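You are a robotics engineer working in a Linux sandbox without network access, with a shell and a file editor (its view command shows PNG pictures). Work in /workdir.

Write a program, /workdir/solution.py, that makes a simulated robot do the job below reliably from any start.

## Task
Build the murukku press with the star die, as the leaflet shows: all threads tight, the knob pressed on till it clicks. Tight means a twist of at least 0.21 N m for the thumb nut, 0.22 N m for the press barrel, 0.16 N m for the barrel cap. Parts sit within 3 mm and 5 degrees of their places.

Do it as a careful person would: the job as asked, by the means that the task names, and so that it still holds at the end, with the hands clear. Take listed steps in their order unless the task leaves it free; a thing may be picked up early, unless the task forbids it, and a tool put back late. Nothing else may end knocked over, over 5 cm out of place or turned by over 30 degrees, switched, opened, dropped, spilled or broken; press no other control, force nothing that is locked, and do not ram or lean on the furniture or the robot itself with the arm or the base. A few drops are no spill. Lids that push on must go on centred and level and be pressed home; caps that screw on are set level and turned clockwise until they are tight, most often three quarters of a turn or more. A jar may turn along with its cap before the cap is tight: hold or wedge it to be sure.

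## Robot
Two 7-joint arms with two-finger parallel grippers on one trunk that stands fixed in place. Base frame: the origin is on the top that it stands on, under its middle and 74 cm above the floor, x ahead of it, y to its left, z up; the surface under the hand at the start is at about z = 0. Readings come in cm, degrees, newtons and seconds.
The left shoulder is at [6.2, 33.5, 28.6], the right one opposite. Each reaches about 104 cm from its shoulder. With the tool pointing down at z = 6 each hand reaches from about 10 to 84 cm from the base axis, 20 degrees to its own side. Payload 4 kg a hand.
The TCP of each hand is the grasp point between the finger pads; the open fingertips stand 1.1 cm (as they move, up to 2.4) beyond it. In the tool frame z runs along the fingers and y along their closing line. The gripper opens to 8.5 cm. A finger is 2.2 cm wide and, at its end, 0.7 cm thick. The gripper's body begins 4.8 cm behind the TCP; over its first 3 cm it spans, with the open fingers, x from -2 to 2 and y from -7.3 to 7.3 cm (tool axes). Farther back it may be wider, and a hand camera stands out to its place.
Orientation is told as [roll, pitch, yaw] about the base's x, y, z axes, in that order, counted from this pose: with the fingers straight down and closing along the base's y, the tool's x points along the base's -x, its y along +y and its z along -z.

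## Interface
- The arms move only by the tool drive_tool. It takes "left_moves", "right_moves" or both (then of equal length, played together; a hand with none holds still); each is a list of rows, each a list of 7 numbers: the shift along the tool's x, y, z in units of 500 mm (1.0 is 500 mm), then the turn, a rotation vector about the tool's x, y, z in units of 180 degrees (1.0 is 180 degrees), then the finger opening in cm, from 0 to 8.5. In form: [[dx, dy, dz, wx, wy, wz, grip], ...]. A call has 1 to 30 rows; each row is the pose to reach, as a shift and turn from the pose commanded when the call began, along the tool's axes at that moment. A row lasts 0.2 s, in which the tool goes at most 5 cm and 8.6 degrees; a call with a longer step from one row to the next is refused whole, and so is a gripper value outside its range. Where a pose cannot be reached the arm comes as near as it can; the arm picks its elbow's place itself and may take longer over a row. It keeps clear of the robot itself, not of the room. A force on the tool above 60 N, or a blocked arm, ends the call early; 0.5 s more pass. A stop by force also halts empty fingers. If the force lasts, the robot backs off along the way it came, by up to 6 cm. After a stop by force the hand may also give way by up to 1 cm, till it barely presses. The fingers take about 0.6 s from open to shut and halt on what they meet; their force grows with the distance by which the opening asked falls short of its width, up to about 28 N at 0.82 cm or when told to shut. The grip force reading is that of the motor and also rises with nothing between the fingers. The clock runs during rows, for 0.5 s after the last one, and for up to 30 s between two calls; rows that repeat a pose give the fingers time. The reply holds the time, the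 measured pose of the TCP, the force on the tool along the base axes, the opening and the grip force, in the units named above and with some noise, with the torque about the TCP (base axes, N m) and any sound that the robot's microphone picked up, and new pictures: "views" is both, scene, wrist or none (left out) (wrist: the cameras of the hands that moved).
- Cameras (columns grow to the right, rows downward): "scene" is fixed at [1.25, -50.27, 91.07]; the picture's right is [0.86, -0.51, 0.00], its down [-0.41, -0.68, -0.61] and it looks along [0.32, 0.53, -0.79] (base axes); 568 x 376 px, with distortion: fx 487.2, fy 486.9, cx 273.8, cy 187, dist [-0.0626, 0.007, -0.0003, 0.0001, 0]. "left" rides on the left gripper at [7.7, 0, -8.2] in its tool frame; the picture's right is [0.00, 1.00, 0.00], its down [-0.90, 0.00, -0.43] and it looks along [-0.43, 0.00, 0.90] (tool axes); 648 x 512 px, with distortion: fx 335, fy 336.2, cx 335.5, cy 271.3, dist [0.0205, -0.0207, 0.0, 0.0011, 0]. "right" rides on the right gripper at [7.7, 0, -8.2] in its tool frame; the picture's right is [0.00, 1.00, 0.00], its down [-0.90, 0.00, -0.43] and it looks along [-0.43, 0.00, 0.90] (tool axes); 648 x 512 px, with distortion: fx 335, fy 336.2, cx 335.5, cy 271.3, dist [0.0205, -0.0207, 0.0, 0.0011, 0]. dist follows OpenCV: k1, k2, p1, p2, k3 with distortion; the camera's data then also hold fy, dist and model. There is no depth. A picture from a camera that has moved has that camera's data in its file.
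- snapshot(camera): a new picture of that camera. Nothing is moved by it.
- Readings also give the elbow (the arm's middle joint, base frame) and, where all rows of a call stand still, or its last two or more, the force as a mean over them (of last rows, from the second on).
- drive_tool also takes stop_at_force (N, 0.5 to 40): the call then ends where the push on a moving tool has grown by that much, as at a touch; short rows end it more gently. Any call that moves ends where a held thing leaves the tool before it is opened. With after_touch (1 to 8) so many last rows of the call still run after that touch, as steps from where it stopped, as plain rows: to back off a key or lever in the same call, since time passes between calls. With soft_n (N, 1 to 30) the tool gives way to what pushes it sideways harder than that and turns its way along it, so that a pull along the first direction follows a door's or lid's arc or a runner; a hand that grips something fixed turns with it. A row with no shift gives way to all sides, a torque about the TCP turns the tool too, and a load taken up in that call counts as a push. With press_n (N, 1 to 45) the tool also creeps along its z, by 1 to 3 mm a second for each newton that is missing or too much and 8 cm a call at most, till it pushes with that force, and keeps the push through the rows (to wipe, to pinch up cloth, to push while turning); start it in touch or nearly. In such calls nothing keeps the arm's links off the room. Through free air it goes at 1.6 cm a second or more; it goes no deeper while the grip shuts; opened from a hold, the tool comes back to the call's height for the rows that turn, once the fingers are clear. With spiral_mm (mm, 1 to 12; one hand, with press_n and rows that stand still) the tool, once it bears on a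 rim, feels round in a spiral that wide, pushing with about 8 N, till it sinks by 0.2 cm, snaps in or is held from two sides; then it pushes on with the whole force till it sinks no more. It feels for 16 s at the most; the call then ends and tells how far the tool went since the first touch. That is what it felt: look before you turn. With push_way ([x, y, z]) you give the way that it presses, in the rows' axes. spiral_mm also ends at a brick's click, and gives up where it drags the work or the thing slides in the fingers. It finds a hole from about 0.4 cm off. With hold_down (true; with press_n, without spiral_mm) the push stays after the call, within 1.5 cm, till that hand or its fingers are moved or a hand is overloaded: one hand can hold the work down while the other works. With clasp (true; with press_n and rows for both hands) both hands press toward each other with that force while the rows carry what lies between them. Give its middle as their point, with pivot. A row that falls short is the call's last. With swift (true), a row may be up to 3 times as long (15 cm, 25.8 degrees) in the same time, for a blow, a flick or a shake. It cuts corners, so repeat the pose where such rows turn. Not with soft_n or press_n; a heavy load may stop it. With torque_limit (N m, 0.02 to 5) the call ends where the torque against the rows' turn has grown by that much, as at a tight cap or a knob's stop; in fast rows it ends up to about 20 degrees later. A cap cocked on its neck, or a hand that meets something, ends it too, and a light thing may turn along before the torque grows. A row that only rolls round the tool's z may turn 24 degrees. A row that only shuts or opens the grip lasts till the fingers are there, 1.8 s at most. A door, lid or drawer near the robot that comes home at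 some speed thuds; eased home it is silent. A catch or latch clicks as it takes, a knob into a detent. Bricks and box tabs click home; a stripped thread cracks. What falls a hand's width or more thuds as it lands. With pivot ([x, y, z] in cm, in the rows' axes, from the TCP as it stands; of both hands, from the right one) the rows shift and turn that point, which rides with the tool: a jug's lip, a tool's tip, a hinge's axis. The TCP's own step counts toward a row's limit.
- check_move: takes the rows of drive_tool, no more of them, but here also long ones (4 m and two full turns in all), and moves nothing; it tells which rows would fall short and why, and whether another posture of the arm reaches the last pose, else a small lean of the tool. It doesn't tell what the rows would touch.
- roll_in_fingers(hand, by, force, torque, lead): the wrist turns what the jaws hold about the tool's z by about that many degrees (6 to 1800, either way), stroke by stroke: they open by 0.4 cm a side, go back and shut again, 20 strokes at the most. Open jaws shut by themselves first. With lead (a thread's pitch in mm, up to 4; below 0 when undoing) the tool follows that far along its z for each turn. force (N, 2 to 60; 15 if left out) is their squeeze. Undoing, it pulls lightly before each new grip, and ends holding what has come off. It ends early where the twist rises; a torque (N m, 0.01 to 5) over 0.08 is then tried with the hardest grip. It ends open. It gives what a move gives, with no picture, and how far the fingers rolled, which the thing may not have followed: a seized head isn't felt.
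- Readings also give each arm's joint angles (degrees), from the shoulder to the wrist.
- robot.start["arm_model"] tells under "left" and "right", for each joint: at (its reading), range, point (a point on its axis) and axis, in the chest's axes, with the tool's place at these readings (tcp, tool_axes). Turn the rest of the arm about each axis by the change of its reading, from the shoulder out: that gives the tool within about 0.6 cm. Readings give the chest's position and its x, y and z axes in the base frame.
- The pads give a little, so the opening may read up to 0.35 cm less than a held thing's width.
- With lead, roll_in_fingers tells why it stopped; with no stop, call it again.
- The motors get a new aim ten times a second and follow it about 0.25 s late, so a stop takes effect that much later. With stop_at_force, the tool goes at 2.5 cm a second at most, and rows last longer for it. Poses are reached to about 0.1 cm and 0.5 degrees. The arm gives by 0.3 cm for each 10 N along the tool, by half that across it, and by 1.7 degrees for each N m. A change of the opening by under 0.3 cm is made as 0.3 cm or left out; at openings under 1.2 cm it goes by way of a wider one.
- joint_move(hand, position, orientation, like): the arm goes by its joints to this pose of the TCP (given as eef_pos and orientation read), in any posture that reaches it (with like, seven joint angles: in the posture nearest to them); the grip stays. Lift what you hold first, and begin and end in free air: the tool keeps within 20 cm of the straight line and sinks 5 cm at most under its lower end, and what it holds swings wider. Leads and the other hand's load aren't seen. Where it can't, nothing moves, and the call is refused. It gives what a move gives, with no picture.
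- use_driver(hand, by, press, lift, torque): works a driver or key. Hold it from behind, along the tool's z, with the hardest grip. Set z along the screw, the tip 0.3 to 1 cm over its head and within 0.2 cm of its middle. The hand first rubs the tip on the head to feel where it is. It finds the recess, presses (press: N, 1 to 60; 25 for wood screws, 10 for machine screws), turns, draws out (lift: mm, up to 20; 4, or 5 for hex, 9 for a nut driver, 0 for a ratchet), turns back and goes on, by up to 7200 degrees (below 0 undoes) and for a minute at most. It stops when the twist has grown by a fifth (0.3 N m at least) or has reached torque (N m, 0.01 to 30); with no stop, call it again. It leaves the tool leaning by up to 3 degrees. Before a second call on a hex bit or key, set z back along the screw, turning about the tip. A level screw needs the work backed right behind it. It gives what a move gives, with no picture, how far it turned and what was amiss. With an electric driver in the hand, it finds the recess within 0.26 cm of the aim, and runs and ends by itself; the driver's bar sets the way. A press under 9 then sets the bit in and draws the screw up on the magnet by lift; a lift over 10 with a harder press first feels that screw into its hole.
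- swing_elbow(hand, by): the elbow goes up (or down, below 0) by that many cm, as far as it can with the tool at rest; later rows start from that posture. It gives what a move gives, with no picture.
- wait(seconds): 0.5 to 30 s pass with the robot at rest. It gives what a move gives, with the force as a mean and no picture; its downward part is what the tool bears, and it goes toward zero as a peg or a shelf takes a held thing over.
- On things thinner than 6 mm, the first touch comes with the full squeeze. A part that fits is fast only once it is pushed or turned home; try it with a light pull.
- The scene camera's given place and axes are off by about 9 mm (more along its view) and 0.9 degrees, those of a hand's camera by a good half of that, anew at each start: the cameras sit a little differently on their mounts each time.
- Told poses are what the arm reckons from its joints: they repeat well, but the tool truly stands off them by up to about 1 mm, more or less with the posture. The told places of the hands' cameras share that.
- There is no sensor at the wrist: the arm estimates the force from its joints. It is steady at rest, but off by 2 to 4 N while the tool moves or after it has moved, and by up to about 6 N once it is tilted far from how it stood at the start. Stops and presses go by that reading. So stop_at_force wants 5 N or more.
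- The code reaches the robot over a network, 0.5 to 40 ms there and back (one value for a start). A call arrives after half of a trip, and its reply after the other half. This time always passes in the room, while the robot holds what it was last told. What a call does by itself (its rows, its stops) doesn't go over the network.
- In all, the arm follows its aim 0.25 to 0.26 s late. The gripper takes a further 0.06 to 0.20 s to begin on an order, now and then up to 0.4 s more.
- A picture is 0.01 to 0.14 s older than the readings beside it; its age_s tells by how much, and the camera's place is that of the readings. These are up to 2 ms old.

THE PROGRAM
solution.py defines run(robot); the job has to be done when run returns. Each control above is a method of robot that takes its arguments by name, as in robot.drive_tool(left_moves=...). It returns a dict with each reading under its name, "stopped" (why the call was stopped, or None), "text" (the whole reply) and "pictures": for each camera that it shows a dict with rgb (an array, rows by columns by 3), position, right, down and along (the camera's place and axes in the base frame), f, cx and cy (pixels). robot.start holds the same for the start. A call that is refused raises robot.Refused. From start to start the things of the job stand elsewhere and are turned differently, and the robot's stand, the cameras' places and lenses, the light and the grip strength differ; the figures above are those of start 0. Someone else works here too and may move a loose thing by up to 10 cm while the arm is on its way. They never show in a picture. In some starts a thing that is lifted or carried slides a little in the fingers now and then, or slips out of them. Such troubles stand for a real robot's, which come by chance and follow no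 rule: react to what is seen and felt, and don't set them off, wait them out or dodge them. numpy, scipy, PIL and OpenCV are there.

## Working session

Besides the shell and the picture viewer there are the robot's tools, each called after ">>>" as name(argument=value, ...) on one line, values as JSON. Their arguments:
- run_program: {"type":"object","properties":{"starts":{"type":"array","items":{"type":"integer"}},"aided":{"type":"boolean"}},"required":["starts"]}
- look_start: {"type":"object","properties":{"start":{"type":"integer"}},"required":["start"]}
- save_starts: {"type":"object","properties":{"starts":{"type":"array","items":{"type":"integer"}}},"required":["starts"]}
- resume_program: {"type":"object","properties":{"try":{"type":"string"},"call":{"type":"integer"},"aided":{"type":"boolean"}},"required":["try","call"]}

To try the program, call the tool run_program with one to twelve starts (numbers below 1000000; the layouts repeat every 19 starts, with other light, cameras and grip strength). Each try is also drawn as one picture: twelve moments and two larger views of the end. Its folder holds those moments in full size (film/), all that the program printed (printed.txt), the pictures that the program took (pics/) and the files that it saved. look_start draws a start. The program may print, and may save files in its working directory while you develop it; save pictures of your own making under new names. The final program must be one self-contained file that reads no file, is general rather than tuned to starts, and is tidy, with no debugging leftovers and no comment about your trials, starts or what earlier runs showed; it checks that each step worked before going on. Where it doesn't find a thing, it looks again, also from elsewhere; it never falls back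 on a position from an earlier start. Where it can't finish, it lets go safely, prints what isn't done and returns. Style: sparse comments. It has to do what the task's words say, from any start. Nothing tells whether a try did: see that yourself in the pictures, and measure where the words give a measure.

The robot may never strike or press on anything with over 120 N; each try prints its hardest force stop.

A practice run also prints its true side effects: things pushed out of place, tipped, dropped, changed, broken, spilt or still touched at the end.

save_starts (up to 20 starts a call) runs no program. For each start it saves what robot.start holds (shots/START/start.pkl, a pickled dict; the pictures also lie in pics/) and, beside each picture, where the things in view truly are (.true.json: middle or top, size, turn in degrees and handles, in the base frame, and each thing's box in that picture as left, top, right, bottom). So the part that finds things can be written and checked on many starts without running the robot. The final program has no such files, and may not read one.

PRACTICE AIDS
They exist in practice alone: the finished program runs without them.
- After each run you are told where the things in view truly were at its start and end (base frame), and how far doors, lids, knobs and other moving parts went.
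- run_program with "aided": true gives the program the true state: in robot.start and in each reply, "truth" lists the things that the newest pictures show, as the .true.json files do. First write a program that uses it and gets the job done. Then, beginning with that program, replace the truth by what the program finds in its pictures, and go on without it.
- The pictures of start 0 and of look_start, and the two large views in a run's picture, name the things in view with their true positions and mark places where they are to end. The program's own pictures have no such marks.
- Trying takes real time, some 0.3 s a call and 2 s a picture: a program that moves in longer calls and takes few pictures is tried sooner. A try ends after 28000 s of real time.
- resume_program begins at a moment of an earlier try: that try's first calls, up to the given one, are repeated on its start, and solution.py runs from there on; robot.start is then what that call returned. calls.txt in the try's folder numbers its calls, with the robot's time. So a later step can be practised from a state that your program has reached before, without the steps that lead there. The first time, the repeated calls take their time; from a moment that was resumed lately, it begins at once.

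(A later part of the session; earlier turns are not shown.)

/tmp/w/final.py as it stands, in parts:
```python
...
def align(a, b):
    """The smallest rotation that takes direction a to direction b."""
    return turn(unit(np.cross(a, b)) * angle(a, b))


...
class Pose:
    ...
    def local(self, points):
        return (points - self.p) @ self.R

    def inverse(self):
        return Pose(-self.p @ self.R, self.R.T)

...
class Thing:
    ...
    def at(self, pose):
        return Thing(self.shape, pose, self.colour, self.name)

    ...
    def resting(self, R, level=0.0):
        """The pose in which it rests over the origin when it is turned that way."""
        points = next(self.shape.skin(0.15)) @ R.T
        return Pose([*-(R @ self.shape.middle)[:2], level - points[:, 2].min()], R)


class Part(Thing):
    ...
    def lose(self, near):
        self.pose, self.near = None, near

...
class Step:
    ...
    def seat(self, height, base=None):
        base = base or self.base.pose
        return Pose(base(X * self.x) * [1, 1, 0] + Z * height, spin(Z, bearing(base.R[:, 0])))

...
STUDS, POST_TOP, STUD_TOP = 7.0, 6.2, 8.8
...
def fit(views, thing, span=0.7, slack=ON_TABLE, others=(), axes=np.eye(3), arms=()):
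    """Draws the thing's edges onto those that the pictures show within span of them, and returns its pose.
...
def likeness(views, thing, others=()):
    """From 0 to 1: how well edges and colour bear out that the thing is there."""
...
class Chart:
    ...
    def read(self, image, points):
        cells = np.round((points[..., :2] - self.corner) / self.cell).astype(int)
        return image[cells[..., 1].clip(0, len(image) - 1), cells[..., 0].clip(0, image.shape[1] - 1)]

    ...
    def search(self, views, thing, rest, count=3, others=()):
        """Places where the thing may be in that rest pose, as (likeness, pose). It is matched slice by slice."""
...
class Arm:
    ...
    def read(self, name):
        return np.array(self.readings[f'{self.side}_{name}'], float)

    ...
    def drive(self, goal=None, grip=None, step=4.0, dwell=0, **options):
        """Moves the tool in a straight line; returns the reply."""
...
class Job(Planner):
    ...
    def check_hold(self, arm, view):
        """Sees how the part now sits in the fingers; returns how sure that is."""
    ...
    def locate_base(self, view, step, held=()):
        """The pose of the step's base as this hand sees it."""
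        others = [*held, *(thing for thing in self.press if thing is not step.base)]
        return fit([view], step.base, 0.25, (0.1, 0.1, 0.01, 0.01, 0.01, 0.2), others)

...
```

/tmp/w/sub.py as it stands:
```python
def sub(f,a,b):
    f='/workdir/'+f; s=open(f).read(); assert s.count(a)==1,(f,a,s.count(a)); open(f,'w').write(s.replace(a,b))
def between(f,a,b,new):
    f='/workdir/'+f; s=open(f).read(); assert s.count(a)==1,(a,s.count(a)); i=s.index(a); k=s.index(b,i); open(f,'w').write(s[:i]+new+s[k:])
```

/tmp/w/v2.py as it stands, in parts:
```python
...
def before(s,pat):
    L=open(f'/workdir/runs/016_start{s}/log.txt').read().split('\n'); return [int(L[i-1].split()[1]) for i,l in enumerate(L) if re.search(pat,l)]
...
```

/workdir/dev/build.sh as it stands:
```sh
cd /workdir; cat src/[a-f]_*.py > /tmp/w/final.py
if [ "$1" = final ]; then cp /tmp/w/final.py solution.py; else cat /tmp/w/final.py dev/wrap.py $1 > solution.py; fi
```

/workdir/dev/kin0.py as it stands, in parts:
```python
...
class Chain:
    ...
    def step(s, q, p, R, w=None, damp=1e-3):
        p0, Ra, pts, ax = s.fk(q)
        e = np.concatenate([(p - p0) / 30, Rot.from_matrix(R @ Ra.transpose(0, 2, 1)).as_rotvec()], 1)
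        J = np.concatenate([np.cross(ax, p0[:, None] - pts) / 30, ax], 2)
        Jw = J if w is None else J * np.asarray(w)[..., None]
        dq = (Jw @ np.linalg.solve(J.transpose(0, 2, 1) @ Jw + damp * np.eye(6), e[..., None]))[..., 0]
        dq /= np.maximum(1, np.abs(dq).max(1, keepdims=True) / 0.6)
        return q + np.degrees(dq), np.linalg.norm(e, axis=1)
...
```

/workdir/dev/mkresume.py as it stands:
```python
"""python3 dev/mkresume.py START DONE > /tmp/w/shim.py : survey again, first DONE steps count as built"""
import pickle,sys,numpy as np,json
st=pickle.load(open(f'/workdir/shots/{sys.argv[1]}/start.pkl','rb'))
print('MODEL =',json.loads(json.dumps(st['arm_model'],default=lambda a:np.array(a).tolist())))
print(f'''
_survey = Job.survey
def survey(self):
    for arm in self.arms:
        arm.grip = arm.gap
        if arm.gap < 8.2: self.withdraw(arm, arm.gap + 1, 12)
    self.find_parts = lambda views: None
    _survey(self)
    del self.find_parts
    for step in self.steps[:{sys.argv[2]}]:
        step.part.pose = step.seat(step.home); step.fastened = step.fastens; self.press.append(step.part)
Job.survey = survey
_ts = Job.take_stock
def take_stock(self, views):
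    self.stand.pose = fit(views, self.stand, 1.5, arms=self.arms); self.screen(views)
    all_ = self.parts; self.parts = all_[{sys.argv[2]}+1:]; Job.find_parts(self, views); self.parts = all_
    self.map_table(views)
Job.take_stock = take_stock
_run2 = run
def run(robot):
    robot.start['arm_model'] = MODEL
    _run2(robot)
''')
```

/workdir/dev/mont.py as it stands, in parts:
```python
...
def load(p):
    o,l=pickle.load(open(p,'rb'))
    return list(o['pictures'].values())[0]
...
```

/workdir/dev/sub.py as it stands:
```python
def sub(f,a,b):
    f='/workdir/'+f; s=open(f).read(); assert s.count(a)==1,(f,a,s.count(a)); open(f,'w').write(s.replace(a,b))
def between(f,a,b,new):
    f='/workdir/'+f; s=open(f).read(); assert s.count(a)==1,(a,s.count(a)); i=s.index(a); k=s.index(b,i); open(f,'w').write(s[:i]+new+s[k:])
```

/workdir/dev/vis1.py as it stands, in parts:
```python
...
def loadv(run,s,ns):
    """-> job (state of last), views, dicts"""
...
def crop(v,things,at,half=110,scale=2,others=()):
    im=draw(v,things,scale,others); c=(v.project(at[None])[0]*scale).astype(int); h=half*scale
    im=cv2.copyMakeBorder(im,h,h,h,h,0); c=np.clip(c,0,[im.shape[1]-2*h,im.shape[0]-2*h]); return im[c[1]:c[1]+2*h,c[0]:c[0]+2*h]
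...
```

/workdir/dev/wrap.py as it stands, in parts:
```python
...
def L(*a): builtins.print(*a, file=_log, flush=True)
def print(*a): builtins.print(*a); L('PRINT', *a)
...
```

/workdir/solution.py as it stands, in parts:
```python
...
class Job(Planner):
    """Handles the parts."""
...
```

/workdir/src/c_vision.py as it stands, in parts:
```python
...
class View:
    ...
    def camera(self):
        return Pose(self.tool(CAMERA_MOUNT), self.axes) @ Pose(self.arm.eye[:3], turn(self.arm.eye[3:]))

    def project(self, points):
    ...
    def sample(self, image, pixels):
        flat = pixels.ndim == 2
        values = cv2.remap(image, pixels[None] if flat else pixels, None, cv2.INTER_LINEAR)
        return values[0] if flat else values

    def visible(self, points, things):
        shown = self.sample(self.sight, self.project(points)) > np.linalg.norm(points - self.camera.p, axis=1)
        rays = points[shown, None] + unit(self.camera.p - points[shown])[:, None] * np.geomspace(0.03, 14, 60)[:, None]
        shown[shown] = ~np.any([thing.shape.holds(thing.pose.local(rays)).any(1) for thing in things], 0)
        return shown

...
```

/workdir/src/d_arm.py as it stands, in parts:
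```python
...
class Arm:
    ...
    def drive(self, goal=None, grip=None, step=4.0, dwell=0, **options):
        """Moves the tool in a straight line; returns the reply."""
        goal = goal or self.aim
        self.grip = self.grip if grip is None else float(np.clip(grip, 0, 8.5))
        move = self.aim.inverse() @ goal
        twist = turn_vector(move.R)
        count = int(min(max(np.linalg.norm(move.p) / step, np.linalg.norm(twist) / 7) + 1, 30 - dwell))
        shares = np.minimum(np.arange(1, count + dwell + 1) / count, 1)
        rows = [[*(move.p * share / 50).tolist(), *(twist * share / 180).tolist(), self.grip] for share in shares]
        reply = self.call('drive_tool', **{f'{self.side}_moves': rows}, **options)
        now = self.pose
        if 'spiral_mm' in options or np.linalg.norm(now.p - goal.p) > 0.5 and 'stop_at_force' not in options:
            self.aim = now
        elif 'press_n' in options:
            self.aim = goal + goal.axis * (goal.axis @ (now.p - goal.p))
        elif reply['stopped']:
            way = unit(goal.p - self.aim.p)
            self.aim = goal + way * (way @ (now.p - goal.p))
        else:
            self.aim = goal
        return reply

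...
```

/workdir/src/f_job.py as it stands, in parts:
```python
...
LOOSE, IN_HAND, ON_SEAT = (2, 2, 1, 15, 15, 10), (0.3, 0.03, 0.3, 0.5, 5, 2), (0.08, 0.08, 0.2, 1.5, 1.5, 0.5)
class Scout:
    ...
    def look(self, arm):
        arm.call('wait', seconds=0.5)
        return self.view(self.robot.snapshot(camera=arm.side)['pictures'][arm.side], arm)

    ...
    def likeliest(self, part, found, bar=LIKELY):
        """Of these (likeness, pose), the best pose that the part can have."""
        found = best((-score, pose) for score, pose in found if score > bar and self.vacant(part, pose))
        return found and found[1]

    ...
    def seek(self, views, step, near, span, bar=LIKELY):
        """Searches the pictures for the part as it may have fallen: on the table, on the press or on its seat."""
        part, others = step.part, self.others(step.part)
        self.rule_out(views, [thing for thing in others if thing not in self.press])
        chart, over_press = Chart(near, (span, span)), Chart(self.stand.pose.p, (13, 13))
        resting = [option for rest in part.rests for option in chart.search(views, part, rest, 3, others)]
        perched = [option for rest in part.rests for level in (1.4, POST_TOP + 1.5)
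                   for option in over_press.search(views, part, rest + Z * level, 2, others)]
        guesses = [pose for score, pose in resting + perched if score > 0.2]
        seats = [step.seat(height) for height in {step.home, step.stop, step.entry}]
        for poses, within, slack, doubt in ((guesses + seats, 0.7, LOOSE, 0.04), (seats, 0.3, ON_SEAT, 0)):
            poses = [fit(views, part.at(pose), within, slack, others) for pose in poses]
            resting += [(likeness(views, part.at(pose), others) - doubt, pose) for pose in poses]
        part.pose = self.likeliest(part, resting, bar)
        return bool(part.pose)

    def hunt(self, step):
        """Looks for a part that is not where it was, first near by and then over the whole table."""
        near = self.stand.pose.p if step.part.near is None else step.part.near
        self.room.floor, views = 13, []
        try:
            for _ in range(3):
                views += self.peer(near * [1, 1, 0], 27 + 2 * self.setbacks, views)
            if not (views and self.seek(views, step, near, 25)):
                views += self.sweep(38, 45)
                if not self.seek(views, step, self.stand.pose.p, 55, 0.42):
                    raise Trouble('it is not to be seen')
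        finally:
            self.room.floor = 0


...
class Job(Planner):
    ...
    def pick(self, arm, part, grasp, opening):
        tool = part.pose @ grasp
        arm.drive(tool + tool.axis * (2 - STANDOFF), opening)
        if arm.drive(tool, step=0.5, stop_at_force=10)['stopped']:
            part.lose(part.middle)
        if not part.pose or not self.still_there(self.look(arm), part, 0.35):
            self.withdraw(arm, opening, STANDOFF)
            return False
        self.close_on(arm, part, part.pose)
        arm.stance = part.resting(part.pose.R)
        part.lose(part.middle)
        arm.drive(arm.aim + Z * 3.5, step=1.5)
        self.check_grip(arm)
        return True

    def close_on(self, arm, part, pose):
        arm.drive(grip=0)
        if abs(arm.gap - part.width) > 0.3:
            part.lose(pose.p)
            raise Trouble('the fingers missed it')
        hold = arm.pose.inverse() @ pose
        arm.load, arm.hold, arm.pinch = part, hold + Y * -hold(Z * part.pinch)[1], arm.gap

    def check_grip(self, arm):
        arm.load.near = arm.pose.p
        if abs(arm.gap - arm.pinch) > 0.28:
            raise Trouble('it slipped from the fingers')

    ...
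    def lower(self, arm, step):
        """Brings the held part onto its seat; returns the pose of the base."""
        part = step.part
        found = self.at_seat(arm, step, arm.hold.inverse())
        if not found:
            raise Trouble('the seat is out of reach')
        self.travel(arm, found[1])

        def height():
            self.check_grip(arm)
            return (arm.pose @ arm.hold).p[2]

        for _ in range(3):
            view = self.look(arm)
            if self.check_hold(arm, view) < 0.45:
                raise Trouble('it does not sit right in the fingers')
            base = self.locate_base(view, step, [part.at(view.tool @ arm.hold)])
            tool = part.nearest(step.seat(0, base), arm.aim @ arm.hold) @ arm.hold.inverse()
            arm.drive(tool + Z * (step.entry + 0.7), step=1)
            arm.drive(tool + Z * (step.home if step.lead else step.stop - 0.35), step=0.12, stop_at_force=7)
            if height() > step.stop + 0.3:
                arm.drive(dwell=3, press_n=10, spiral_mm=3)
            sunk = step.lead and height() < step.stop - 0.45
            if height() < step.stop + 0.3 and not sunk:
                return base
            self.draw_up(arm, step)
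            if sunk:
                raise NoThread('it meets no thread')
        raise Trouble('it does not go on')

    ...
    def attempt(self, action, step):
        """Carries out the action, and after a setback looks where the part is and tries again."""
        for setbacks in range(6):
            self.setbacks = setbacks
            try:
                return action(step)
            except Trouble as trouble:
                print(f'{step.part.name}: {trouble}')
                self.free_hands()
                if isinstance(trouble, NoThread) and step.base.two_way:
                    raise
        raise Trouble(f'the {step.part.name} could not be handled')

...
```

```bash
cd /workdir; export OMP_NUM_THREADS=1 OPENBLAS_NUM_THREADS=1; cp -r src /tmp/w/src_024; cat > /tmp/w/e.py <<'E'
exec(open('/workdir/dev/sub.py').read())
f='src/f_job.py'
between(f,"        guesses = [pose for score, pose in resting + perched","        return bool(part.pose)",'''        seats = [step.seat(height) for height in {step.home, step.stop, step.entry}]

        def refit(poses, within, slack, doubt=0.0):
            poses = [fit(views, part.at(pose), within, slack, others) for pose in poses]
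            return [(likeness(views, part.at(pose), others) - doubt, pose) for pose in poses]

        askew = refit([pose for score, pose in resting + perched if score > 0.2] + seats, 0.7, LOOSE, 0.04)
        askew += refit([pose for score, pose in askew if score > 0.4], 0.7, LOOSE, 0.04)
        part.pose = self.likeliest(part, resting + askew + refit(seats, 0.3, ON_SEAT), bar)
''')
sub(f,'''        self.close_on(arm, part, part.pose)
        arm.stance = part.resting(part.pose.R)
        part.lose(part.middle)
        arm.drive(arm.aim + Z * 3.5, step=1.5)
        self.check_grip(arm)
        return True
''','''        pose = part.pose
        self.close_on(arm, part, pose)
        part.lose(part.middle)
        self.lift(arm, pose)
        return True

    def lift(self, arm, pose):
        """A part that hangs askew on the press would jam, so its low end is raised first."""
        lowest = pose(arm.load.shape.cloud)[:, 2].min()
        if 4 < pose.tilt < 30 and lowest > POST_TOP - 1:
            pose = Pose(pose.p + Z * (pose.p[2] - lowest), align(pose.axis, Z) @ pose.R)
            arm.drive(pose @ arm.hold.inverse(), step=0.3)
        arm.stance = arm.load.resting(pose.R)
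        arm.drive(arm.aim + Z * 3.5, step=1.5)
        self.check_grip(arm)
''')
sub(f,'''        for _ in range(3):
            view = self.look(arm)
            if self.check_hold''','''        for tries in range(3):
            view = self.look(arm)
            if self.check_hold''')
sub(f,'''            if height() > step.stop + 0.3:
                arm.drive(dwell=3''','''            if step.stop + 0.3 < height() < step.entry + 0.3 and (tries or part.shape.round):
                arm.drive(dwell=3''')
sub(f,"for setbacks in range(6):","for setbacks in range(9):")
E
python3 /tmp/w/e.py; grep -n "setbacks" src/f_job.py; (timeout 560 python3 dev/ev_seek.py 024 023 > /tmp/w/seek24.txt 2>&1; cat /tmp/w/seek24.txt)
```

```text
24:        self.setbacks = 0
57:        """Adds the cost of changing hands, and after setbacks some chance, so that other ways get tried."""
58:        return option and (option[0] + extra + 10 * arm.parked + self.room.chance.uniform(0, 4 * self.setbacks),
249:                views += self.peer(near * [1, 1, 0], 27 + 2 * self.setbacks, views)
698:        for setbacks in range(9):
699:            self.setbacks = setbacks
24 cases
```

>>> save_starts(starts=[69])

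```text
shots/69: start.pkl, pics/000_scene.true.json, pics/000_right.true.json, pics/000_left.true.json
```

```bash
cd /workdir; python3 dev/mkresume.py 69 0 > /tmp/w/shim.py; cat >> /tmp/w/shim.py <<'E'
_m2 = Job.mount
def mount(self, step):
    if step is self.steps[1]: raise SystemExit('yoke done')
    _m2(self, step)
Job.mount = mount
E
bash dev/build.sh /tmp/w/shim.py; python3 -c "import ast;ast.parse(open('solution.py').read())"
```

```text
(no output)
```

>>> resume_program(try="024_start69", call=75, aided=true)

```text
start 69: the program ran to its end; ended at 202 s after 1 calls; force stops 0; side effects: none; picture: runs/026_start69/film.png
truly, at the start (base frame, cm): press yoke middle [26.1, 13.6, 1.1], turned -135.0 degrees; star die middle [52.0, 3.0, 2.9], turned -106.0 degrees; plunger middle [25.2, -23.4, 6.1], turned -32.0 degrees; thumb nut middle [45.7, -22.6, 0.8], turned 110.0 degrees; thumb nut middle [47.0, -4.9, 0.8], turned 155.0 degrees; press barrel middle [52.8, -13.2, 2.4], turned 28.0 degrees; barrel cap middle [15.6, -24.3, 1.1], turned -56.0 degrees; plunger knob middle [28.4, -6.8, 2.0], turned -25.0 degrees; murukku tray middle [55.0, -60.0, 1.1], turned -2.0 degrees; noodle die middle [54.2, 10.7, 2.9], turned -106.0 degrees; die rest middle [53.1, 6.9, 1.3], turned -106.0 degrees; press leaflet middle [69.8, -20.7, 13.3], turned -91.0 degrees
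truly, at the end (base frame, cm): press yoke middle [38.5, -10.2, 8.7], turned -86.0 degrees; star die middle [52.0, 3.0, 2.9], turned -106.0 degrees; plunger middle [25.2, -23.4, 6.1], turned -32.0 degrees; thumb nut middle [45.7, -22.6, 0.8], turned 110.0 degrees; thumb nut middle [47.0, -4.9, 0.8], turned 155.0 degrees; press barrel middle [52.8, -13.2, 2.4], turned 28.0 degrees; barrel cap middle [15.6, -24.3, 1.1], turned -56.0 degrees; plunger knob middle [28.4, -6.8, 2.0], turned -25.0 degrees; die rest middle [53.1, 6.9, 1.3], turned -106.0 degrees; noodle die middle [54.2, 10.7, 2.9], turned -106.0 degrees; press leaflet middle [69.8, -20.7, 13.3], turned -91.0 degrees
Stopped: 8.51 is not a number from 0 to 8.5. Not fitted: yoke, thumb nut, thumb nut, star die, barrel, plunger, cap, knob.
```

```bash
cd /workdir; cat > /tmp/w/e.py <<'E'
exec(open('/workdir/dev/sub.py').read())
sub('src/d_arm.py',"self.grip = self.grip if grip is None else float(np.clip(grip, 0, 8.5))","self.grip = float(np.clip(self.grip if grip is None else grip, 0, 8.5))")
E
python3 /tmp/w/e.py; bash dev/build.sh /tmp/w/shim.py; python3 -c "import ast;ast.parse(open('solution.py').read())"
```

```text
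(no output)
```

>>> resume_program(try="024_start69", call=75, aided=true)

```text
start 69: the program ran to its end; ended at 416 s after 76 calls; force stops 0; side effects: none; picture: runs/027_start69/film.png
truly, at the start (base frame, cm): press yoke middle [26.1, 13.6, 1.1], turned -135.0 degrees; star die middle [52.0, 3.0, 2.9], turned -106.0 degrees; plunger middle [25.2, -23.4, 6.1], turned -32.0 degrees; thumb nut middle [45.7, -22.6, 0.8], turned 110.0 degrees; thumb nut middle [47.0, -4.9, 0.8], turned 155.0 degrees; press barrel middle [52.8, -13.2, 2.4], turned 28.0 degrees; barrel cap middle [15.6, -24.3, 1.1], turned -56.0 degrees; plunger knob middle [28.4, -6.8, 2.0], turned -25.0 degrees; murukku tray middle [55.0, -60.0, 1.1], turned -2.0 degrees; noodle die middle [54.2, 10.7, 2.9], turned -106.0 degrees; die rest middle [53.1, 6.9, 1.3], turned -106.0 degrees; press leaflet middle [69.8, -20.7, 13.3], turned -91.0 degrees
truly, at the end (base frame, cm): press yoke middle [39.0, -10.0, 7.3], turned -90.0 degrees; star die middle [52.0, 3.0, 2.9], turned -106.0 degrees; plunger middle [25.2, -23.4, 6.1], turned -32.0 degrees; thumb nut middle [45.7, -22.6, 0.8], turned 110.0 degrees; thumb nut middle [47.0, -4.9, 0.8], turned 155.0 degrees; press barrel middle [52.8, -13.2, 2.4], turned 28.0 degrees; barrel cap middle [15.6, -24.3, 1.1], turned -56.0 degrees; plunger knob middle [28.4, -6.8, 2.0], turned -25.0 degrees; die rest middle [53.1, 6.9, 1.3], turned -106.0 degrees; noodle die middle [54.2, 10.7, 2.9], turned -106.0 degrees; press leaflet middle [69.8, -20.7, 13.3], turned -91.0 degrees
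yoke done
```

```bash
cd /workdir; cut -c1-220 runs/027_start69/log.txt | sed -n '/===== yoke/,$p'
```

```text
===== yoke
  t344.5 r129 l joint  [ 38.94 -10.03  29.02] [   0.4   -0.1 -135.1] F [1.4 0.7 0.8] g 8.51 [ 53  33   1  64   0  82 -97]  
look 13 peer [([38.5, -10.2, 8.7], 10)]
  t350.9 r134 l joint  [ 38.96 -10.06  28.99] [ -0.2   0.1 135.2] F [ 1.9  1.4 -0.6] g 8.51 [52 33 -1 64  1 83 -8]  
look 14 peer [([38.5, -10.2, 8.7], 10)]
  t357.3 r139 l joint  [ 38.95 -10.04  29.02] [ 0.1  0.1 44.9] F [ 1.1 -0.2 -0.3] g 8.51 [51 33 -3 64  2 83 82]  
look 15 peer [([38.5, -10.2, 8.7], 10)]
seek True [ 38.44 -10.23   8.65] 10 0.82
  t385.5 r183 l joint  [ 37.94 -11.78  17.71] [ 1.5 -9.9 63.5] F [ 1.   0.5 -0.1] g 8.51 [58 43 -2 67  9 76 55]  
look 16 fetch [([38.5, -10.2, 8.7], 10)]
still_there True [ 38.47 -10.27   8.65] 10 0.85
  t390.4 r190 l drive  [ 38.06 -11.48  15.82] [ 1.5 -9.8 63.5] F [1.8 0.  1. ] g 7.84 [57 44 -2 69  9 73 55]  
  t393.5 r192 l drive {'stop_at_force': 10} [ 38.37 -10.48   9.82] [ 1.5 -9.9 63.5] F [0.4 0.8 0.3] g 7.84 [57 47 -2 75 10 64 54]  
look 17 pick [([38.5, -10.2, 8.7], 10)]
still_there True [ 38.44 -10.26   8.64] 10 0.85
  t398.6 r199 l drive  [ 38.35 -10.51   9.87] [ 1.5 -9.8 63.5] F [0.6 0.7 0.2] g 5.75 [57 47 -2 75 10 65 54]  
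  t400.1 r201 l drive  [ 38.45 -10.13  11.25] [-0.1  0.1 63.7] F [-1.1  1.1 -1.1] g 5.75 [49 42 -6 83  5 56 60]  
  t401.3 r203 l drive  [ 38.48 -10.1   14.8 ] [-0.1  0.1 63.7] F [ 2.5  1.2 -2.5] g 5.75 [49 40 -7 80  5 60 60]  
  t402.4 r204 l joint  [ 38.89 -10.06  13.58] [ 0.   0.2 60.2] F [ 0.6 -0.1 -0.6] g 5.75 [52 40 -1 81  0 59 67]  
look 18 lower [([39.0, -10.0, 12.4], 1)]
hold yoke [ 0.02 -0.    0.03] [ 0.3 -1.5 -0.2] 0.83
  t404.9 r209 l drive  [ 38.89 -10.    11.81] [ 0.3  1.6 59.7] F [ 1.4 -0.3 -1.7] g 5.75 [50 42 -2 82  0 56 69]  
  t411.8 r216 l drive {'stop_at_force': 7} [ 38.89 -10.06   8.52] [ 0.3  1.6 59.7] F [0.6 0.6 0.6] g 5.75 [50 44 -2 84  0 52 68] stopped in row 30 (left hand): the force on the tool changed by as much as was asked; the c
lower base moved [-0.03 -0.   -0.  ] bottom [ 38.89 -10.06   6.19] seat [ 38.92 -10.06   6.2 ]
  t412.9 r217 l drive  [ 38.89 -10.06   8.51] [ 0.2  1.6 59.7] F [1.1 0.3 0.3] g 6.99 [50 44 -2 84  0 52 68]  
  t414.2 r218 l drive  [39.02 -9.91 13.82] [ 0.2  1.6 59.7] F [-0.5 -0.1  0.9] g 6.99 [50 40 -3 81  0 59 68]  
  t415.3 r219 l drive  [39.02 -9.92 13.82] [ 0.2  1.6 59.7] F [-0.5  0.   0.8] g 8.51 [50 40 -3 81  0 59 68]  
look 19 confirm [([39.0, -10.0, 7.3], 0)]
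confirm yoke [ 38.89 -10.06   6.2 ] 0.4 0.84
PRINT yoke done
```

```bash
cd /workdir; export OMP_NUM_THREADS=1 OPENBLAS_NUM_THREADS=1; cat > dev/ev_barrel.py <<'E'
"""barrel in hand over the seat: estimate - truth, in the tool frame"""
exec(open('/workdir/dev/vis1.py').read())
import re
cases=[]
for f in sorted(sum([glob.glob(f'/workdir/runs/{r}_start*/log.txt') for r in ('016','017','021','023','024')],[])):
    run,s=int(f[14:17]),int(f[23:-8]); L=open(f).read().split('\n')
    for i,l in enumerate(L):
        if re.match(r'look \d+ lower',l) and L[i+1].startswith('hold barrel'):
            low=next((x for x in L[i+1:i+7] if x.startswith('lower')),'')
            m=re.search(r'bottom \[([^\]]*)\]',low)
            cases.append((run,s,int(l.split()[1]),float(m.group(1).split()[2]) if m else 0))
def one(c):
    run,s,n,z=c; j,vs,ds=loadv(run,s,[n]); v=vs[0]; arm=v.arm; part=arm.load
    t=[t for t in ds[0]['truth'] if 'press barrel' in t['name']]
    y=[t for t in ds[0]['truth'] if 'yoke' in t['name']]
    if not t or not y: return None
    t=t[0]; before=v.tool@arm.hold; sc=j.check_hold(arm,v); after=v.tool@arm.hold
    base=j.locate_base(v,j.steps[4],[part.at(after)])
    off=(base.p-y[0]['centre'])*[1,1,0]
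    e0=(before(part.shape.middle)-t['centre']-off)@v.tool.R; e1=(after(part.shape.middle)-t['centre']-off)@v.tool.R
    return run,s,n,e0,e1,after.tilt,min(t['tilt'],180-t['tilt']),sc,z,arm.hold(part.shape.middle)
if __name__=='__main__':
    from multiprocessing import Pool
    with Pool(2) as P: R=[r for r in P.map(one,cases,1) if r]
    if len(sys.argv)>1:
        for r in R: print(*r[:5],f'tilt {r[5]:.1f} true {r[6]} sc {r[7]:.2f} contact {r[8]}',r[9])
    E=np.array([r[4] for r in R]); print(len(R),'mean',E.mean(0),'sd',E.std(0),'max',np.abs(E).max(0),'tilt err',np.mean([abs(r[5]-r[6]) for r in R]),'score',np.mean([r[7] for r in R]))
E
time python3 dev/ev_barrel.py v
```

```text
16 38 37 [-0.06  0.   -0.47] [ 0.06  0.01 -0.01] tilt 0.2 true 0 sc 0.76 contact 8.27 [0.12 0.02 1.84]
16 38 51 [-0.03  0.04 -0.37] [-0.15  0.02  0.13] tilt 0.8 true 0 sc 0.80 contact 8.09 [-0.1  -0.01  1.92]
16 39 35 [0.02 0.05 0.11] [0.02 0.07 0.11] tilt 1.1 true 0 sc 0.66 contact 8.16 [-0.02  0.03  1.4 ]
16 39 54 [ 0.   -0.03 -0.3 ] [ 0.04 -0.06  0.04] tilt 0.7 true 1 sc 0.69 contact 8.24 [ 0.04 -0.02  1.7 ]
16 40 32 [0.03 0.04 0.01] [0.06 0.04 0.01] tilt 0.2 true 0 sc 0.78 contact 8.27 [0.09 0.01 1.44]
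16 40 51 [-0.   -0.09 -0.04] [ 0.12 -0.08 -0.25] tilt 1.7 true 1 sc 0.76 contact 7.99 [0.13 0.   1.27]
16 42 32 [-0.07 -0.01  0.1 ] [-0.02  0.   -0.08] tilt 0.6 true 1 sc 0.77 contact 8.28 [0.04 0.   1.24]
16 42 46 [ 0.02  0.03 -0.07] [0.13 0.04 0.12] tilt 2.6 true 1 sc 0.69 contact 8.27 [0.16 0.02 1.58]
16 43 32 [ 0.06 -0.05  0.06] [-0.02 -0.06  0.25] tilt 1.1 true 0 sc 0.82 contact 8.01 [-0.1  -0.02  1.59]
16 43 46 [0.02 0.04 0.02] [-0.07  0.03  0.18] tilt 1.4 true 1 sc 0.75 contact 8.02 [-0.11  0.    1.57]
16 44 37 [-0.11  0.07  0.1 ] [-0.1   0.12  0.23] tilt 1.7 true 1 sc 0.69 contact 8.33 [-0.02  0.06  1.6 ]
16 44 51 [ 0.04 -0.03 -0.13] [ 0.13  0.04 -0.05] tilt 1.8 true 0 sc 0.61 contact 8.33 [0.06 0.08 1.47]
16 55 35 [-0.12 -0.01  0.13] [0.15 0.01 0.01] tilt 4.3 true 0 sc 0.79 contact 8.3 [0.27 0.01 1.29]
16 55 49 [ 0.04 -0.01 -0.36] [-0.1  -0.05  0.14] tilt 1.3 true 1 sc 0.73 contact 7.95 [-0.21 -0.05  1.91]
16 56 32 [ 0.03  0.04 -0.15] [ 0.02  0.03 -0.01] tilt 0.2 true 0 sc 0.79 contact 8.27 [-0.06 -0.01  1.53]
16 56 46 [-0.04  0.07  0.03] [0.03 0.04 0.01] tilt 0.8 true 1 sc 0.69 contact 8.28 [ 0.04 -0.03  1.39]
17 41 38 [ 0.05 -0.03  0.24] [-0.07 -0.05  0.29] tilt 0.5 true 1 sc 0.85 contact 8.02 [-0.17 -0.02  1.54]
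17 45 37 [-0.11  0.05  0.09] [-0.04  0.07  0.06] tilt 0.7 true 1 sc 0.76 contact 8.13 [0.08 0.03 1.36]
17 46 32 [-0.1   0.01  0.14] [-0.04  0.04  0.06] tilt 1.3 true 1 sc 0.71 contact 8.2 [0.09 0.03 1.27]
17 47 38 [0.02 0.03 0.07] [-0.    0.02 -0.1 ] tilt 0.8 true 1 sc 0.76 contact 8.27 [-0.07 -0.    1.27]
17 47 60 [ 0.05 -0.01 -0.16] [ 0.11 -0.   -0.01] tilt 1.4 true 1 sc 0.71 contact 8.2 [0.05 0.01 1.54]
17 48 32 [ 0.01 -0.12  0.06] [-0.08 -0.09  0.23] tilt 0.6 true 0 sc 0.79 contact 8.01 [-0.09  0.04  1.51]
17 49 34 [0.06 0.15 0.18] [0.01 0.08 0.28] tilt 1.9 true 1 sc 0.73 contact 7.97 [ 0.01 -0.08  1.51]
17 50 32 [-0.04  0.13  0.07] [0.04 0.13 0.16] tilt 1.8 true 0 sc 0.74 contact 0 [0.09 0.01 1.52]
17 50 36 [ 0.05  0.04 -0.04] [-0.06  0.05  0.17] tilt 0.9 true 0 sc 0.83 contact 7.9 [-0.09  0.02  1.57]
17 50 55 [-0.13  0.07  0.23] [-0.17  0.07  0.27] tilt 1.1 true 1 sc 0.76 contact 8.31 [-0.02  0.01  1.47]
17 51 32 [0.02 0.04 0.  ] [-0.07  0.02  0.25] tilt 0.7 true 0 sc 0.76 contact 8.07 [-0.08 -0.03  1.66]
17 52 32 [-0.03 -0.08  0.16] [-0.03 -0.05  0.15] tilt 0.7 true 1 sc 0.85 contact 8.09 [0.   0.04 1.41]
17 53 32 [-0.04 -0.03  0.04] [-0.03 -0.01  0.  ] tilt 0.2 true 0 sc 0.74 contact 8.12 [0.03 0.01 1.33]
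17 54 32 [ 0.   -0.03  0.07] [ 0.14 -0.03 -0.18] tilt 1.1 true 0 sc 0.74 contact 8.41 [0.19 0.   1.15]
17 55 32 [ 0.02 -0.01  0.16] [ 0.17 -0.01  0.06] tilt 3.1 true 0 sc 0.70 contact 8.19 [ 0.12 -0.01  1.34]
17 55 46 [ 0.1  -0.07 -0.14] [ 0.02 -0.07 -0.06] tilt 0.5 true 1 sc 0.82 contact 8.31 [-0.12 -0.01  1.44]
21 53 32 [-0.05 -0.07  0.05] [-0.02 -0.04  0.15] tilt 1.7 true 0 sc 0.75 contact 8.1 [0.1  0.02 1.53]
21 58 35 [ 0.05 -0.02  0.1 ] [-0.13 -0.04  0.17] tilt 1.0 true 1 sc 0.73 contact 8.23 [-0.14 -0.    1.44]
21 58 49 [ 0.02 -0.01 -0.05] [-0.05 -0.02  0.06] tilt 0.8 true 1 sc 0.75 contact 8.19 [-0.05 -0.    1.51]
21 59 34 [ 0.06  0.03 -0.08] [ 0.11  0.02 -0.21] tilt 0.6 true 0 sc 0.81 contact 8.28 [ 0.1  -0.01  1.26]
21 59 48 [ 0.01 -0.06 -0.13] [-0.06 -0.04  0.23] tilt 1.0 true 0 sc 0.80 contact 8.0 [-0.08  0.02  1.75]
21 60 32 [ 0.08  0.01 -0.18] [-0.02  0.01  0.03] tilt 0.2 true 0 sc 0.81 contact 8.2 [-0.07  0.01  1.59]
21 60 56 [-0.03  0.01 -0.02] [ 0.1   0.01 -0.14] tilt 0.9 true 0 sc 0.75 contact 8.39 [ 0.15 -0.    1.27]
21 61 32 [-0.12 -0.04  0.05] [-0.12 -0.01 -0.01] tilt 0.7 true 1 sc 0.79 contact 8.22 [0.01 0.02 1.41]
21 61 46 [ 0.02 -0.07 -0.21] [ 0.02 -0.06 -0.04] tilt 1.2 true 1 sc 0.75 contact 8.01 [0.05 0.01 1.59]
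21 62 34 [ 0.04 -0.01  0.06] [ 0.08 -0.04  0.17] tilt 1.7 true 0 sc 0.74 contact 8.1 [-0.01 -0.04  1.56]
21 63 34 [ 0.   -0.05  0.09] [ 0.06 -0.02  0.1 ] tilt 2.1 true 1 sc 0.74 contact 8.11 [0.07 0.02 1.46]
21 64 32 [ 0.03  0.01 -0.13] [ 0.02  0.03 -0.1 ] tilt 0.6 true 1 sc 0.73 contact 8.28 [-0.    0.02  1.45]
21 65 37 [-0.01  0.01  0.06] [ 0.03  0.02 -0.07] tilt 0.3 true 0 sc 0.74 contact 8.11 [0.06 0.01 1.25]
21 66 38 [ 0.07 -0.01  0.02] [-0.12 -0.01  0.18] tilt 0.7 true 0 sc 0.78 contact 8.01 [-0.16  0.01  1.56]
21 67 42 [ 0.03 -0.04 -0.15] [-0.01 -0.05 -0.09] tilt 0.1 true 0 sc 0.75 contact 8.32 [-0.02  0.    1.41]
23 57 28 [-0.   -0.01  0.08] [ 0.09 -0.   -0.04] tilt 0.7 true 0 sc 0.79 contact 8.27 [0.08 0.02 1.26]
23 57 42 [-0.21 -0.08 -0.14] [-0.13 -0.03  0.23] tilt 0.3 true 0 sc 0.73 contact 8.05 [0.08 0.04 1.77]
23 57 47 [ 0.39 -0.01  0.25] [0.29 0.02 0.05] tilt 5.3 true 12 sc 0.66 contact 8.16 [-0.14  0.04  1.4 ]
24 68 37 [ 0.06 -0.04  0.1 ] [ 0.05 -0.05  0.04] tilt 0.4 true 0 sc 0.76 contact 8.18 [-0.01 -0.02  1.29]
24 69 70 [-0.09 -0.01  0.07] [-0.07 -0.03 -0.01] tilt 0.4 true 0 sc 0.72 contact 8.19 [ 0.03 -0.02  1.38]
24 70 32 [ 0.08 -0.02  0.07] [-0.1   0.02  0.24] tilt 0.7 true 0 sc 0.77 contact 8.04 [-0.24  0.02  1.59]
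24 70 46 [ 0.05 -0.   -0.07] [-0.11  0.02  0.21] tilt 0.8 true 1 sc 0.73 contact 8.01 [-0.17  0.03  1.65]
24 71 32 [-0.05  0.06 -0.05] [ 0.12  0.04 -0.17] tilt 1.0 true 0 sc 0.77 contact 8.41 [ 0.15 -0.01  1.29]
24 72 32 [-0.03 -0.06  0.11] [-0.1  -0.02  0.08] tilt 1.0 true 0 sc 0.66 contact 8.14 [-0.12  0.03  1.32]
24 73 32 [ 0.12 -0.03  0.05] [ 0.13 -0.02  0.09] tilt 1.6 true 0 sc 0.66 contact 8.15 [0.04 0.02 1.43]
24 74 40 [ 0.12 -0.03  0.12] [ 0.08 -0.02 -0.1 ] tilt 0.1 true 0 sc 0.83 contact 8.32 [-0.06  0.    1.15]
24 74 54 [-0.07 -0.02 -0.44] [-0.07 -0.02 -0.03] tilt 0.4 true 0 sc 0.66 contact 8.22 [0.02 0.01 1.75]
24 75 45 [-0.03  0.02  0.14] [-0.06  0.    0.21] tilt 0.9 true 0 sc 0.80 contact 8.03 [-0.04 -0.    1.48]
24 75 59 [-0.09 -0.02 -0.03] [-0.07  0.01  0.06] tilt 1.1 true 1 sc 0.73 contact 8.16 [-0.01  0.04  1.5 ]
24 76 58 [ 0.05 -0.   -0.03] [-0.1  -0.02  0.11] tilt 0.3 true 0 sc 0.81 contact 8.08 [-0.13 -0.03  1.5 ]
24 76 77 [ 0.   -0.02 -0.25] [-0.11 -0.04  0.26] tilt 1.1 true 1 sc 0.72 contact 0 [-0.13 -0.03  1.89]
24 76 81 [ 0.   -0.03  0.05] [-0.1  -0.04  0.27] tilt 0.6 true 0 sc 0.73 contact 7.99 [-0.11 -0.02  1.63]
24 77 40 [0.03 0.02 0.04] [ 0.11  0.01 -0.2 ] tilt 1.1 true 0 sc 0.72 contact 8.47 [0.08 0.   1.16]
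24 77 54 [-0.11  0.01 -0.13] [-0.08 -0.02  0.05] tilt 0.8 true 0 sc 0.76 contact 8.16 [-0.   -0.02  1.55]
24 78 52 [-0.09  0.01  0.16] [ 0.14 -0.01  0.15] tilt 3.5 true 1 sc 0.73 contact 8.14 [ 0.22 -0.01  1.41]
24 79 32 [ 0.05 -0.01 -0.06] [-0.06  0.07  0.22] tilt 1.1 true 0 sc 0.67 contact 7.96 [-0.1   0.07  1.65]
68 mean [-0.   -0.    0.07] sd [0.09 0.04 0.14] max [0.29 0.13 0.29] tilt err 0.8300314816727599 score 0.7470786028336562
real	0m10.461s
user	0m18.914s
sys	0m0.988s
```

```bash
cd /workdir; export OMP_NUM_THREADS=1 OPENBLAS_NUM_THREADS=1; cat > /tmp/w/y.py <<'E'
exec(open('/workdir/dev/vis1.py').read())
ims=[]
for run,s,n in ((24,76,81),(24,77,40),(24,78,52),(24,70,32)):
    j,vs,ds=loadv(run,s,[n]); v=vs[0]; arm=v.arm; j.check_hold(arm,v); t=arm.load.at(v.tool@arm.hold)
    ims.append(crop(v,[t],t.middle+Z*1,half=115,scale=3))
cv2.imwrite('/workdir/my/a.jpg',np.vstack([np.hstack(ims[:2]),np.hstack(ims[2:4])]))
E
python3 /tmp/w/y.py; for s in 70 76 77 78; do echo "== $s"; grep -B1 "^hold" runs/024_start$s/log.txt | grep -v "^--" | paste - - | awk '{print}' | sed 's/\[(.*)\]//' | grep lower | cut -c1-110; done
```

```text
== 70
look 15 lower 	hold yoke [ 0.    0.03 -0.  ] [ 0.2 -0.1  0. ] 0.84
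look 19 lower 	hold thumb nut [-0.04  0.03  0.03] [ 0.1 -0.1  0. ] 0.86
look 23 lower 	hold thumb nut [-0.02  0.02 -0.01] [ 0.2  0.2 -0. ] 0.89
look 27 lower 	hold star die [ 0.04  0.01 -0.07] [-0.1  0.1 -0. ] 0.91
look 32 lower 	hold barrel [-0.18  0.03  0.17] [0. 1. 0.] 0.77
look 36 lower 	hold plunger [ 0.03  0.   -0.01] [ 0.1 -0.2  0. ] 0.94
look 40 lower 	hold cap [ 0.04  0.01 -0.05] [ 0.   0.3 -0. ] 0.82
look 46 lower 	hold barrel [-0.16  0.02  0.28] [-0.6  0.3  0. ] 0.73
look 50 lower 	hold plunger [-0.01  0.04  0.03] [-0.   0.1  0. ] 0.93
look 54 lower 	hold cap [ 0.03  0.02 -0.03] [0.2 0.3 0. ] 0.82
look 58 lower 	hold knob [-0.01  0.02 -0.01] [ 0.   0.1 -0. ] 0.72
== 76
look 15 lower 	hold yoke [-0.02 -0.01  0.  ] [ 0.2 -0.   0.2] 0.82
look 19 lower 	hold thumb nut [-0.06 -0.01  0.08] [-0.1  0.2 -0. ] 0.92
look 44 lower 	hold thumb nut [-0.04  0.02  0.1 ] [ 0.1 -0.1 -0. ] 0.92
look 53 lower 	hold star die [ 0.04  0.02 -0.04] [0.3 0.4 0. ] 0.81
look 58 lower 	hold barrel [-0.15 -0.02  0.14] [-0.2  0.3  0. ] 0.81
look 62 lower 	hold plunger [-0.04  0.01  0.03] [-0.  0. -0.] 0.9
look 71 lower 	hold cap [ 0.04  0.01 -0.01] [-0.   0.3 -0. ] 0.81
look 77 lower 	hold barrel [-0.11 -0.02  0.5 ] [ 0.5  0.9 -0.1] 0.72
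look 81 lower 	hold barrel [-0.11 -0.01  0.22] [ 0.1  0.6 -0. ] 0.73
look 85 lower 	hold plunger [ 0.03 -0.   -0.  ] [-0.  -0.3  0. ] 0.92
look 89 lower 	hold cap [ 0.02 -0.01 -0.01] [0.2 0.2 0. ] 0.81
look 93 lower 	hold knob [ 0.    0.03 -0.01] [ 0.   0.1 -0. ] 0.81
== 77
look 18 lower 	hold yoke [0.04 0.   0.02] [-0.3  0.1  2.6] 0.81
look 22 lower 	hold thumb nut [-0.03 -0.01  0.04] [-0.  -0.2 -0. ] 0.89
look 31 lower 	hold thumb nut [ 0.01  0.01 -0.01] [-0.1 -0.1 -0. ] 0.9
look 35 lower 	hold star die [-0.02 -0.03 -0.02] [ 0.5 -1.1  0.3] 0.84
look 40 lower 	hold barrel [ 0.08 -0.01 -0.25] [-0.2 -1.  -0.1] 0.72
look 44 lower 	hold plunger [-0.06  0.01  0.04] [ 0.1  0.2 -0. ] 0.9
look 48 lower 	hold cap [ 0.05 -0.   -0.02] [ 0.1  0.4 -0. ] 0.8
look 54 lower 	hold barrel [ 0.03 -0.03  0.18] [ 0.5  0.8 -0.1] 0.76
look 58 lower 	hold plunger [ 0.11 -0.01 -0.08] [-0.2 -0.4 -0. ] 0.91
look 66 lower 	hold cap [ 0.04 -0.01 -0.04] [-0.1  0.2  0. ] 0.82
look 70 lower 	hold knob [ 0.04 -0.03  0.11] [ 0.3 -0.1  0. ] 0.83
== 78
look 15 lower 	hold yoke [ 0.01 -0.01 -0.02] [-0.1  0.  -0.1] 0.86
look 29 lower 	hold thumb nut [ 0.06 -0.01  0.07] [ 0.  -1.3  0. ] 0.89
look 33 lower 	hold thumb nut [-0.01 -0.02  0.01] [-0.1  0.4  0. ] 0.79
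look 47 lower 	hold star die [ 0.06 -0.01 -0.06] [-0.1  0.3  0. ] 0.84
look 52 lower 	hold barrel [ 0.23 -0.02 -0.01] [-0.3 -3.7 -0.4] 0.73
look 56 lower 	hold plunger [-0.02 -0.02 -0.  ] [-0.1 -0.1 -0. ] 0.86
look 65 lower 	hold cap [ 0.06 -0.03 -0.  ] [-0.   0.1  0. ] 0.81
look 81 lower 	hold knob [-0.   -0.01 -0.12] [-0.1 -0.   0. ] 0.85
```

View /workdir/my/a.jpg

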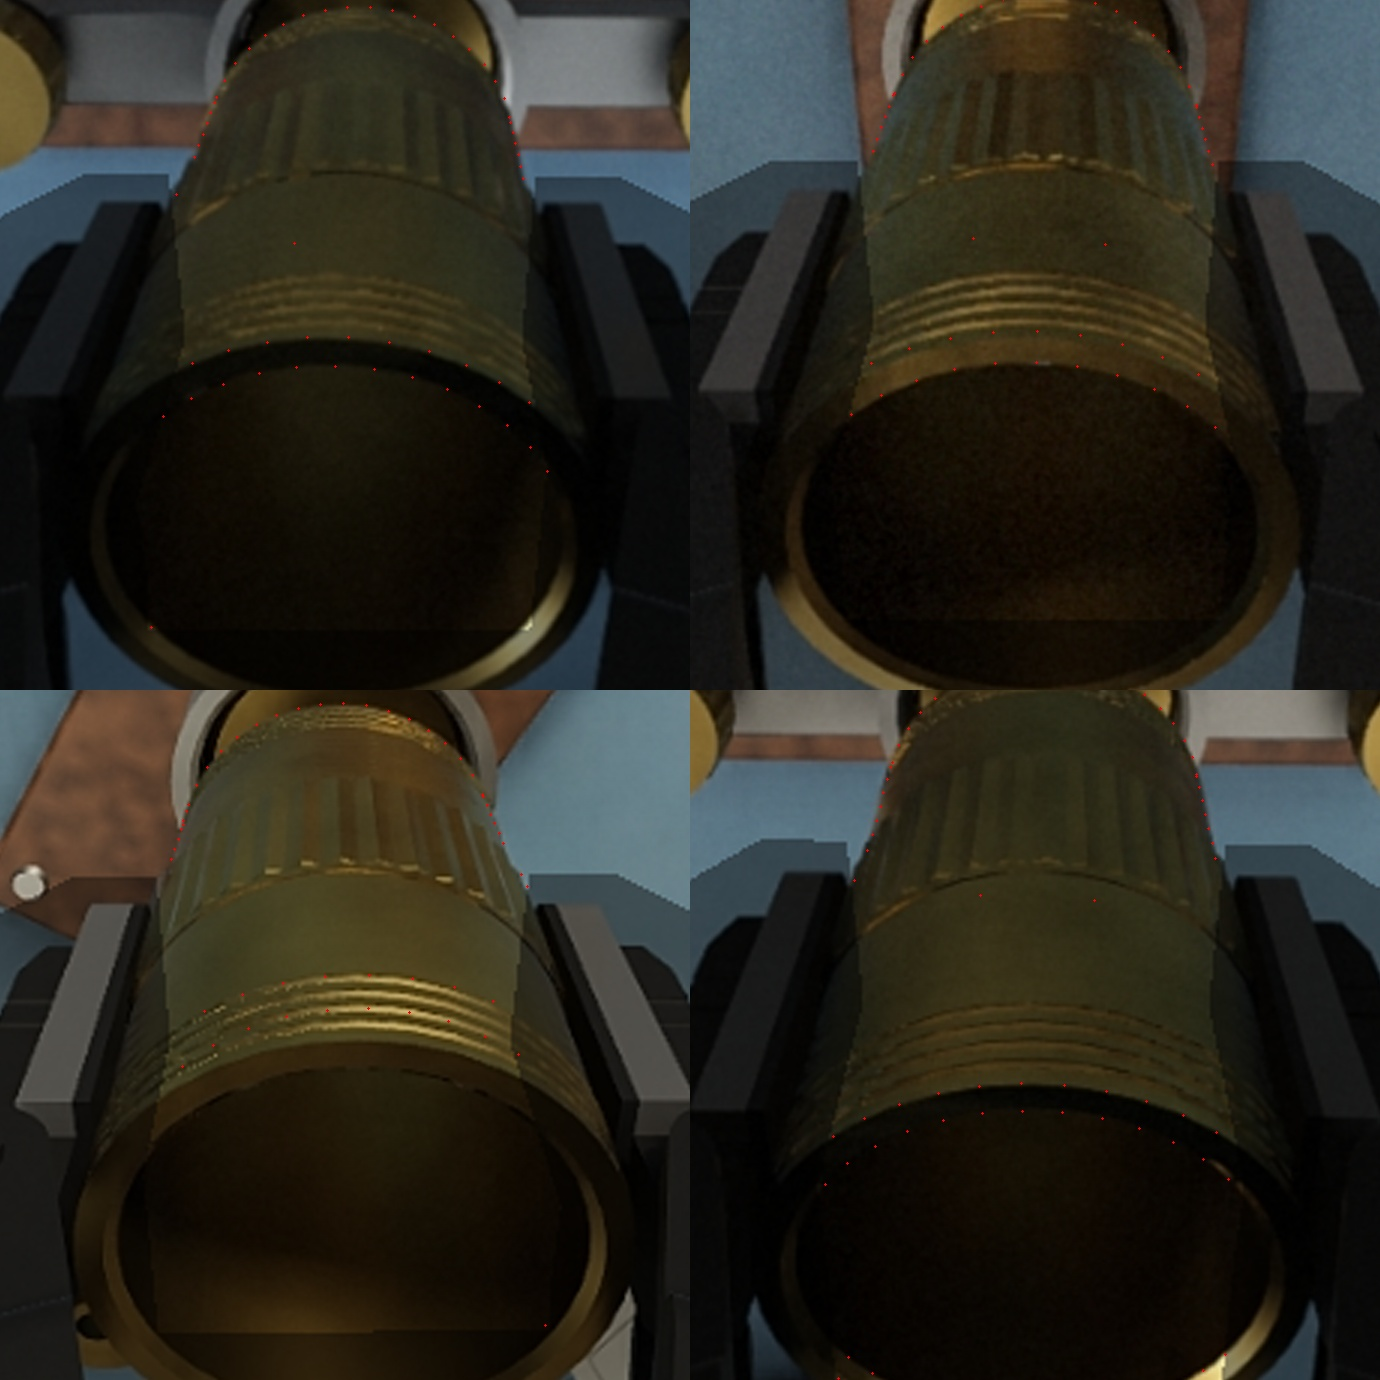

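```bash
cd /workdir; export OMP_NUM_THREADS=1 OPENBLAS_NUM_THREADS=1; cat dev/ev_hold.py; cp src/c_vision.py /tmp/w/c_vision_old.py; cat > /tmp/w/e.py <<'E'
exec(open('/workdir/dev/sub.py').read())
sub('src/c_vision.py','''        shown = self.sample(self.sight, self.project(points)) > np.linalg.norm(points - self.camera.p, axis=1)
''','''        _, across, ahead = self.tool.local(points).T
        between_pads = (np.abs(across) < self.gap / 2 - 0.2) & (ahead < 6)
        distances = np.where(between_pads, 1, np.linalg.norm(points - self.camera.p, axis=1))
        shown = self.sample(self.sight, self.project(points)) > distances
''')
E
python3 /tmp/w/e.py; python3 dev/ev_barrel.py; python3 /tmp/w/y.py
```

```text
exec(open('/workdir/dev/vis1.py').read())
import re
rows={}
for f in sorted(sum([glob.glob(f'/workdir/runs/{r}_start*/log.txt') for r in sys.argv[1:]],[])):
    run,s=int(f[14:17]),int(f[23:-8]); L=open(f).read().split('\n')
    for i,l in enumerate(L):
        if re.match(r'look \d+ lower',l):
            j,vs,ds=loadv(run,s,int(l.split()[1])); v=vs[0]; arm=v.arm; p=arm.load
            a=arm.hold; r=j.check_hold(arm,v); b=arm.hold
            tr=[np.array(t['centre']) for t in ds[0]['truth'] if NAMES.get(t['name'])==(1 if ds[0]['step']==2 else ds[0]['step'])]
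            if not tr: continue
            m0,m1=(v.tool@a)(p.shape.middle),(v.tool@b)(p.shape.middle); t=min(tr,key=lambda t:np.linalg.norm(t-m0))
            lo=next((x for x in L[i+1:i+8] if x.startswith('lower')),''); z=re.search(r'bottom \[(.*?)\]',lo)
            rows.setdefault(p.name,[]).append((m0[2]-t[2],m1[2]-t[2],float(z[1].split()[2]) if z else np.nan,s))
for k,r in rows.items():
    r=np.array(r); print(k,len(r)); 
    for c,n in enumerate(('prior','fit  ','stop ')): print('  ',n,np.nanpercentile(r[:,c],[0,5,25,50,75,95,100]).round(2))
    if k=='barrel': print(r[:,:3].T.round(2))
68 mean [-0.05 -0.    0.11] sd [0.09 0.04 0.13] max [0.23 0.11 0.34] tilt err 0.5137013542448314 score 0.7418473264775449
```

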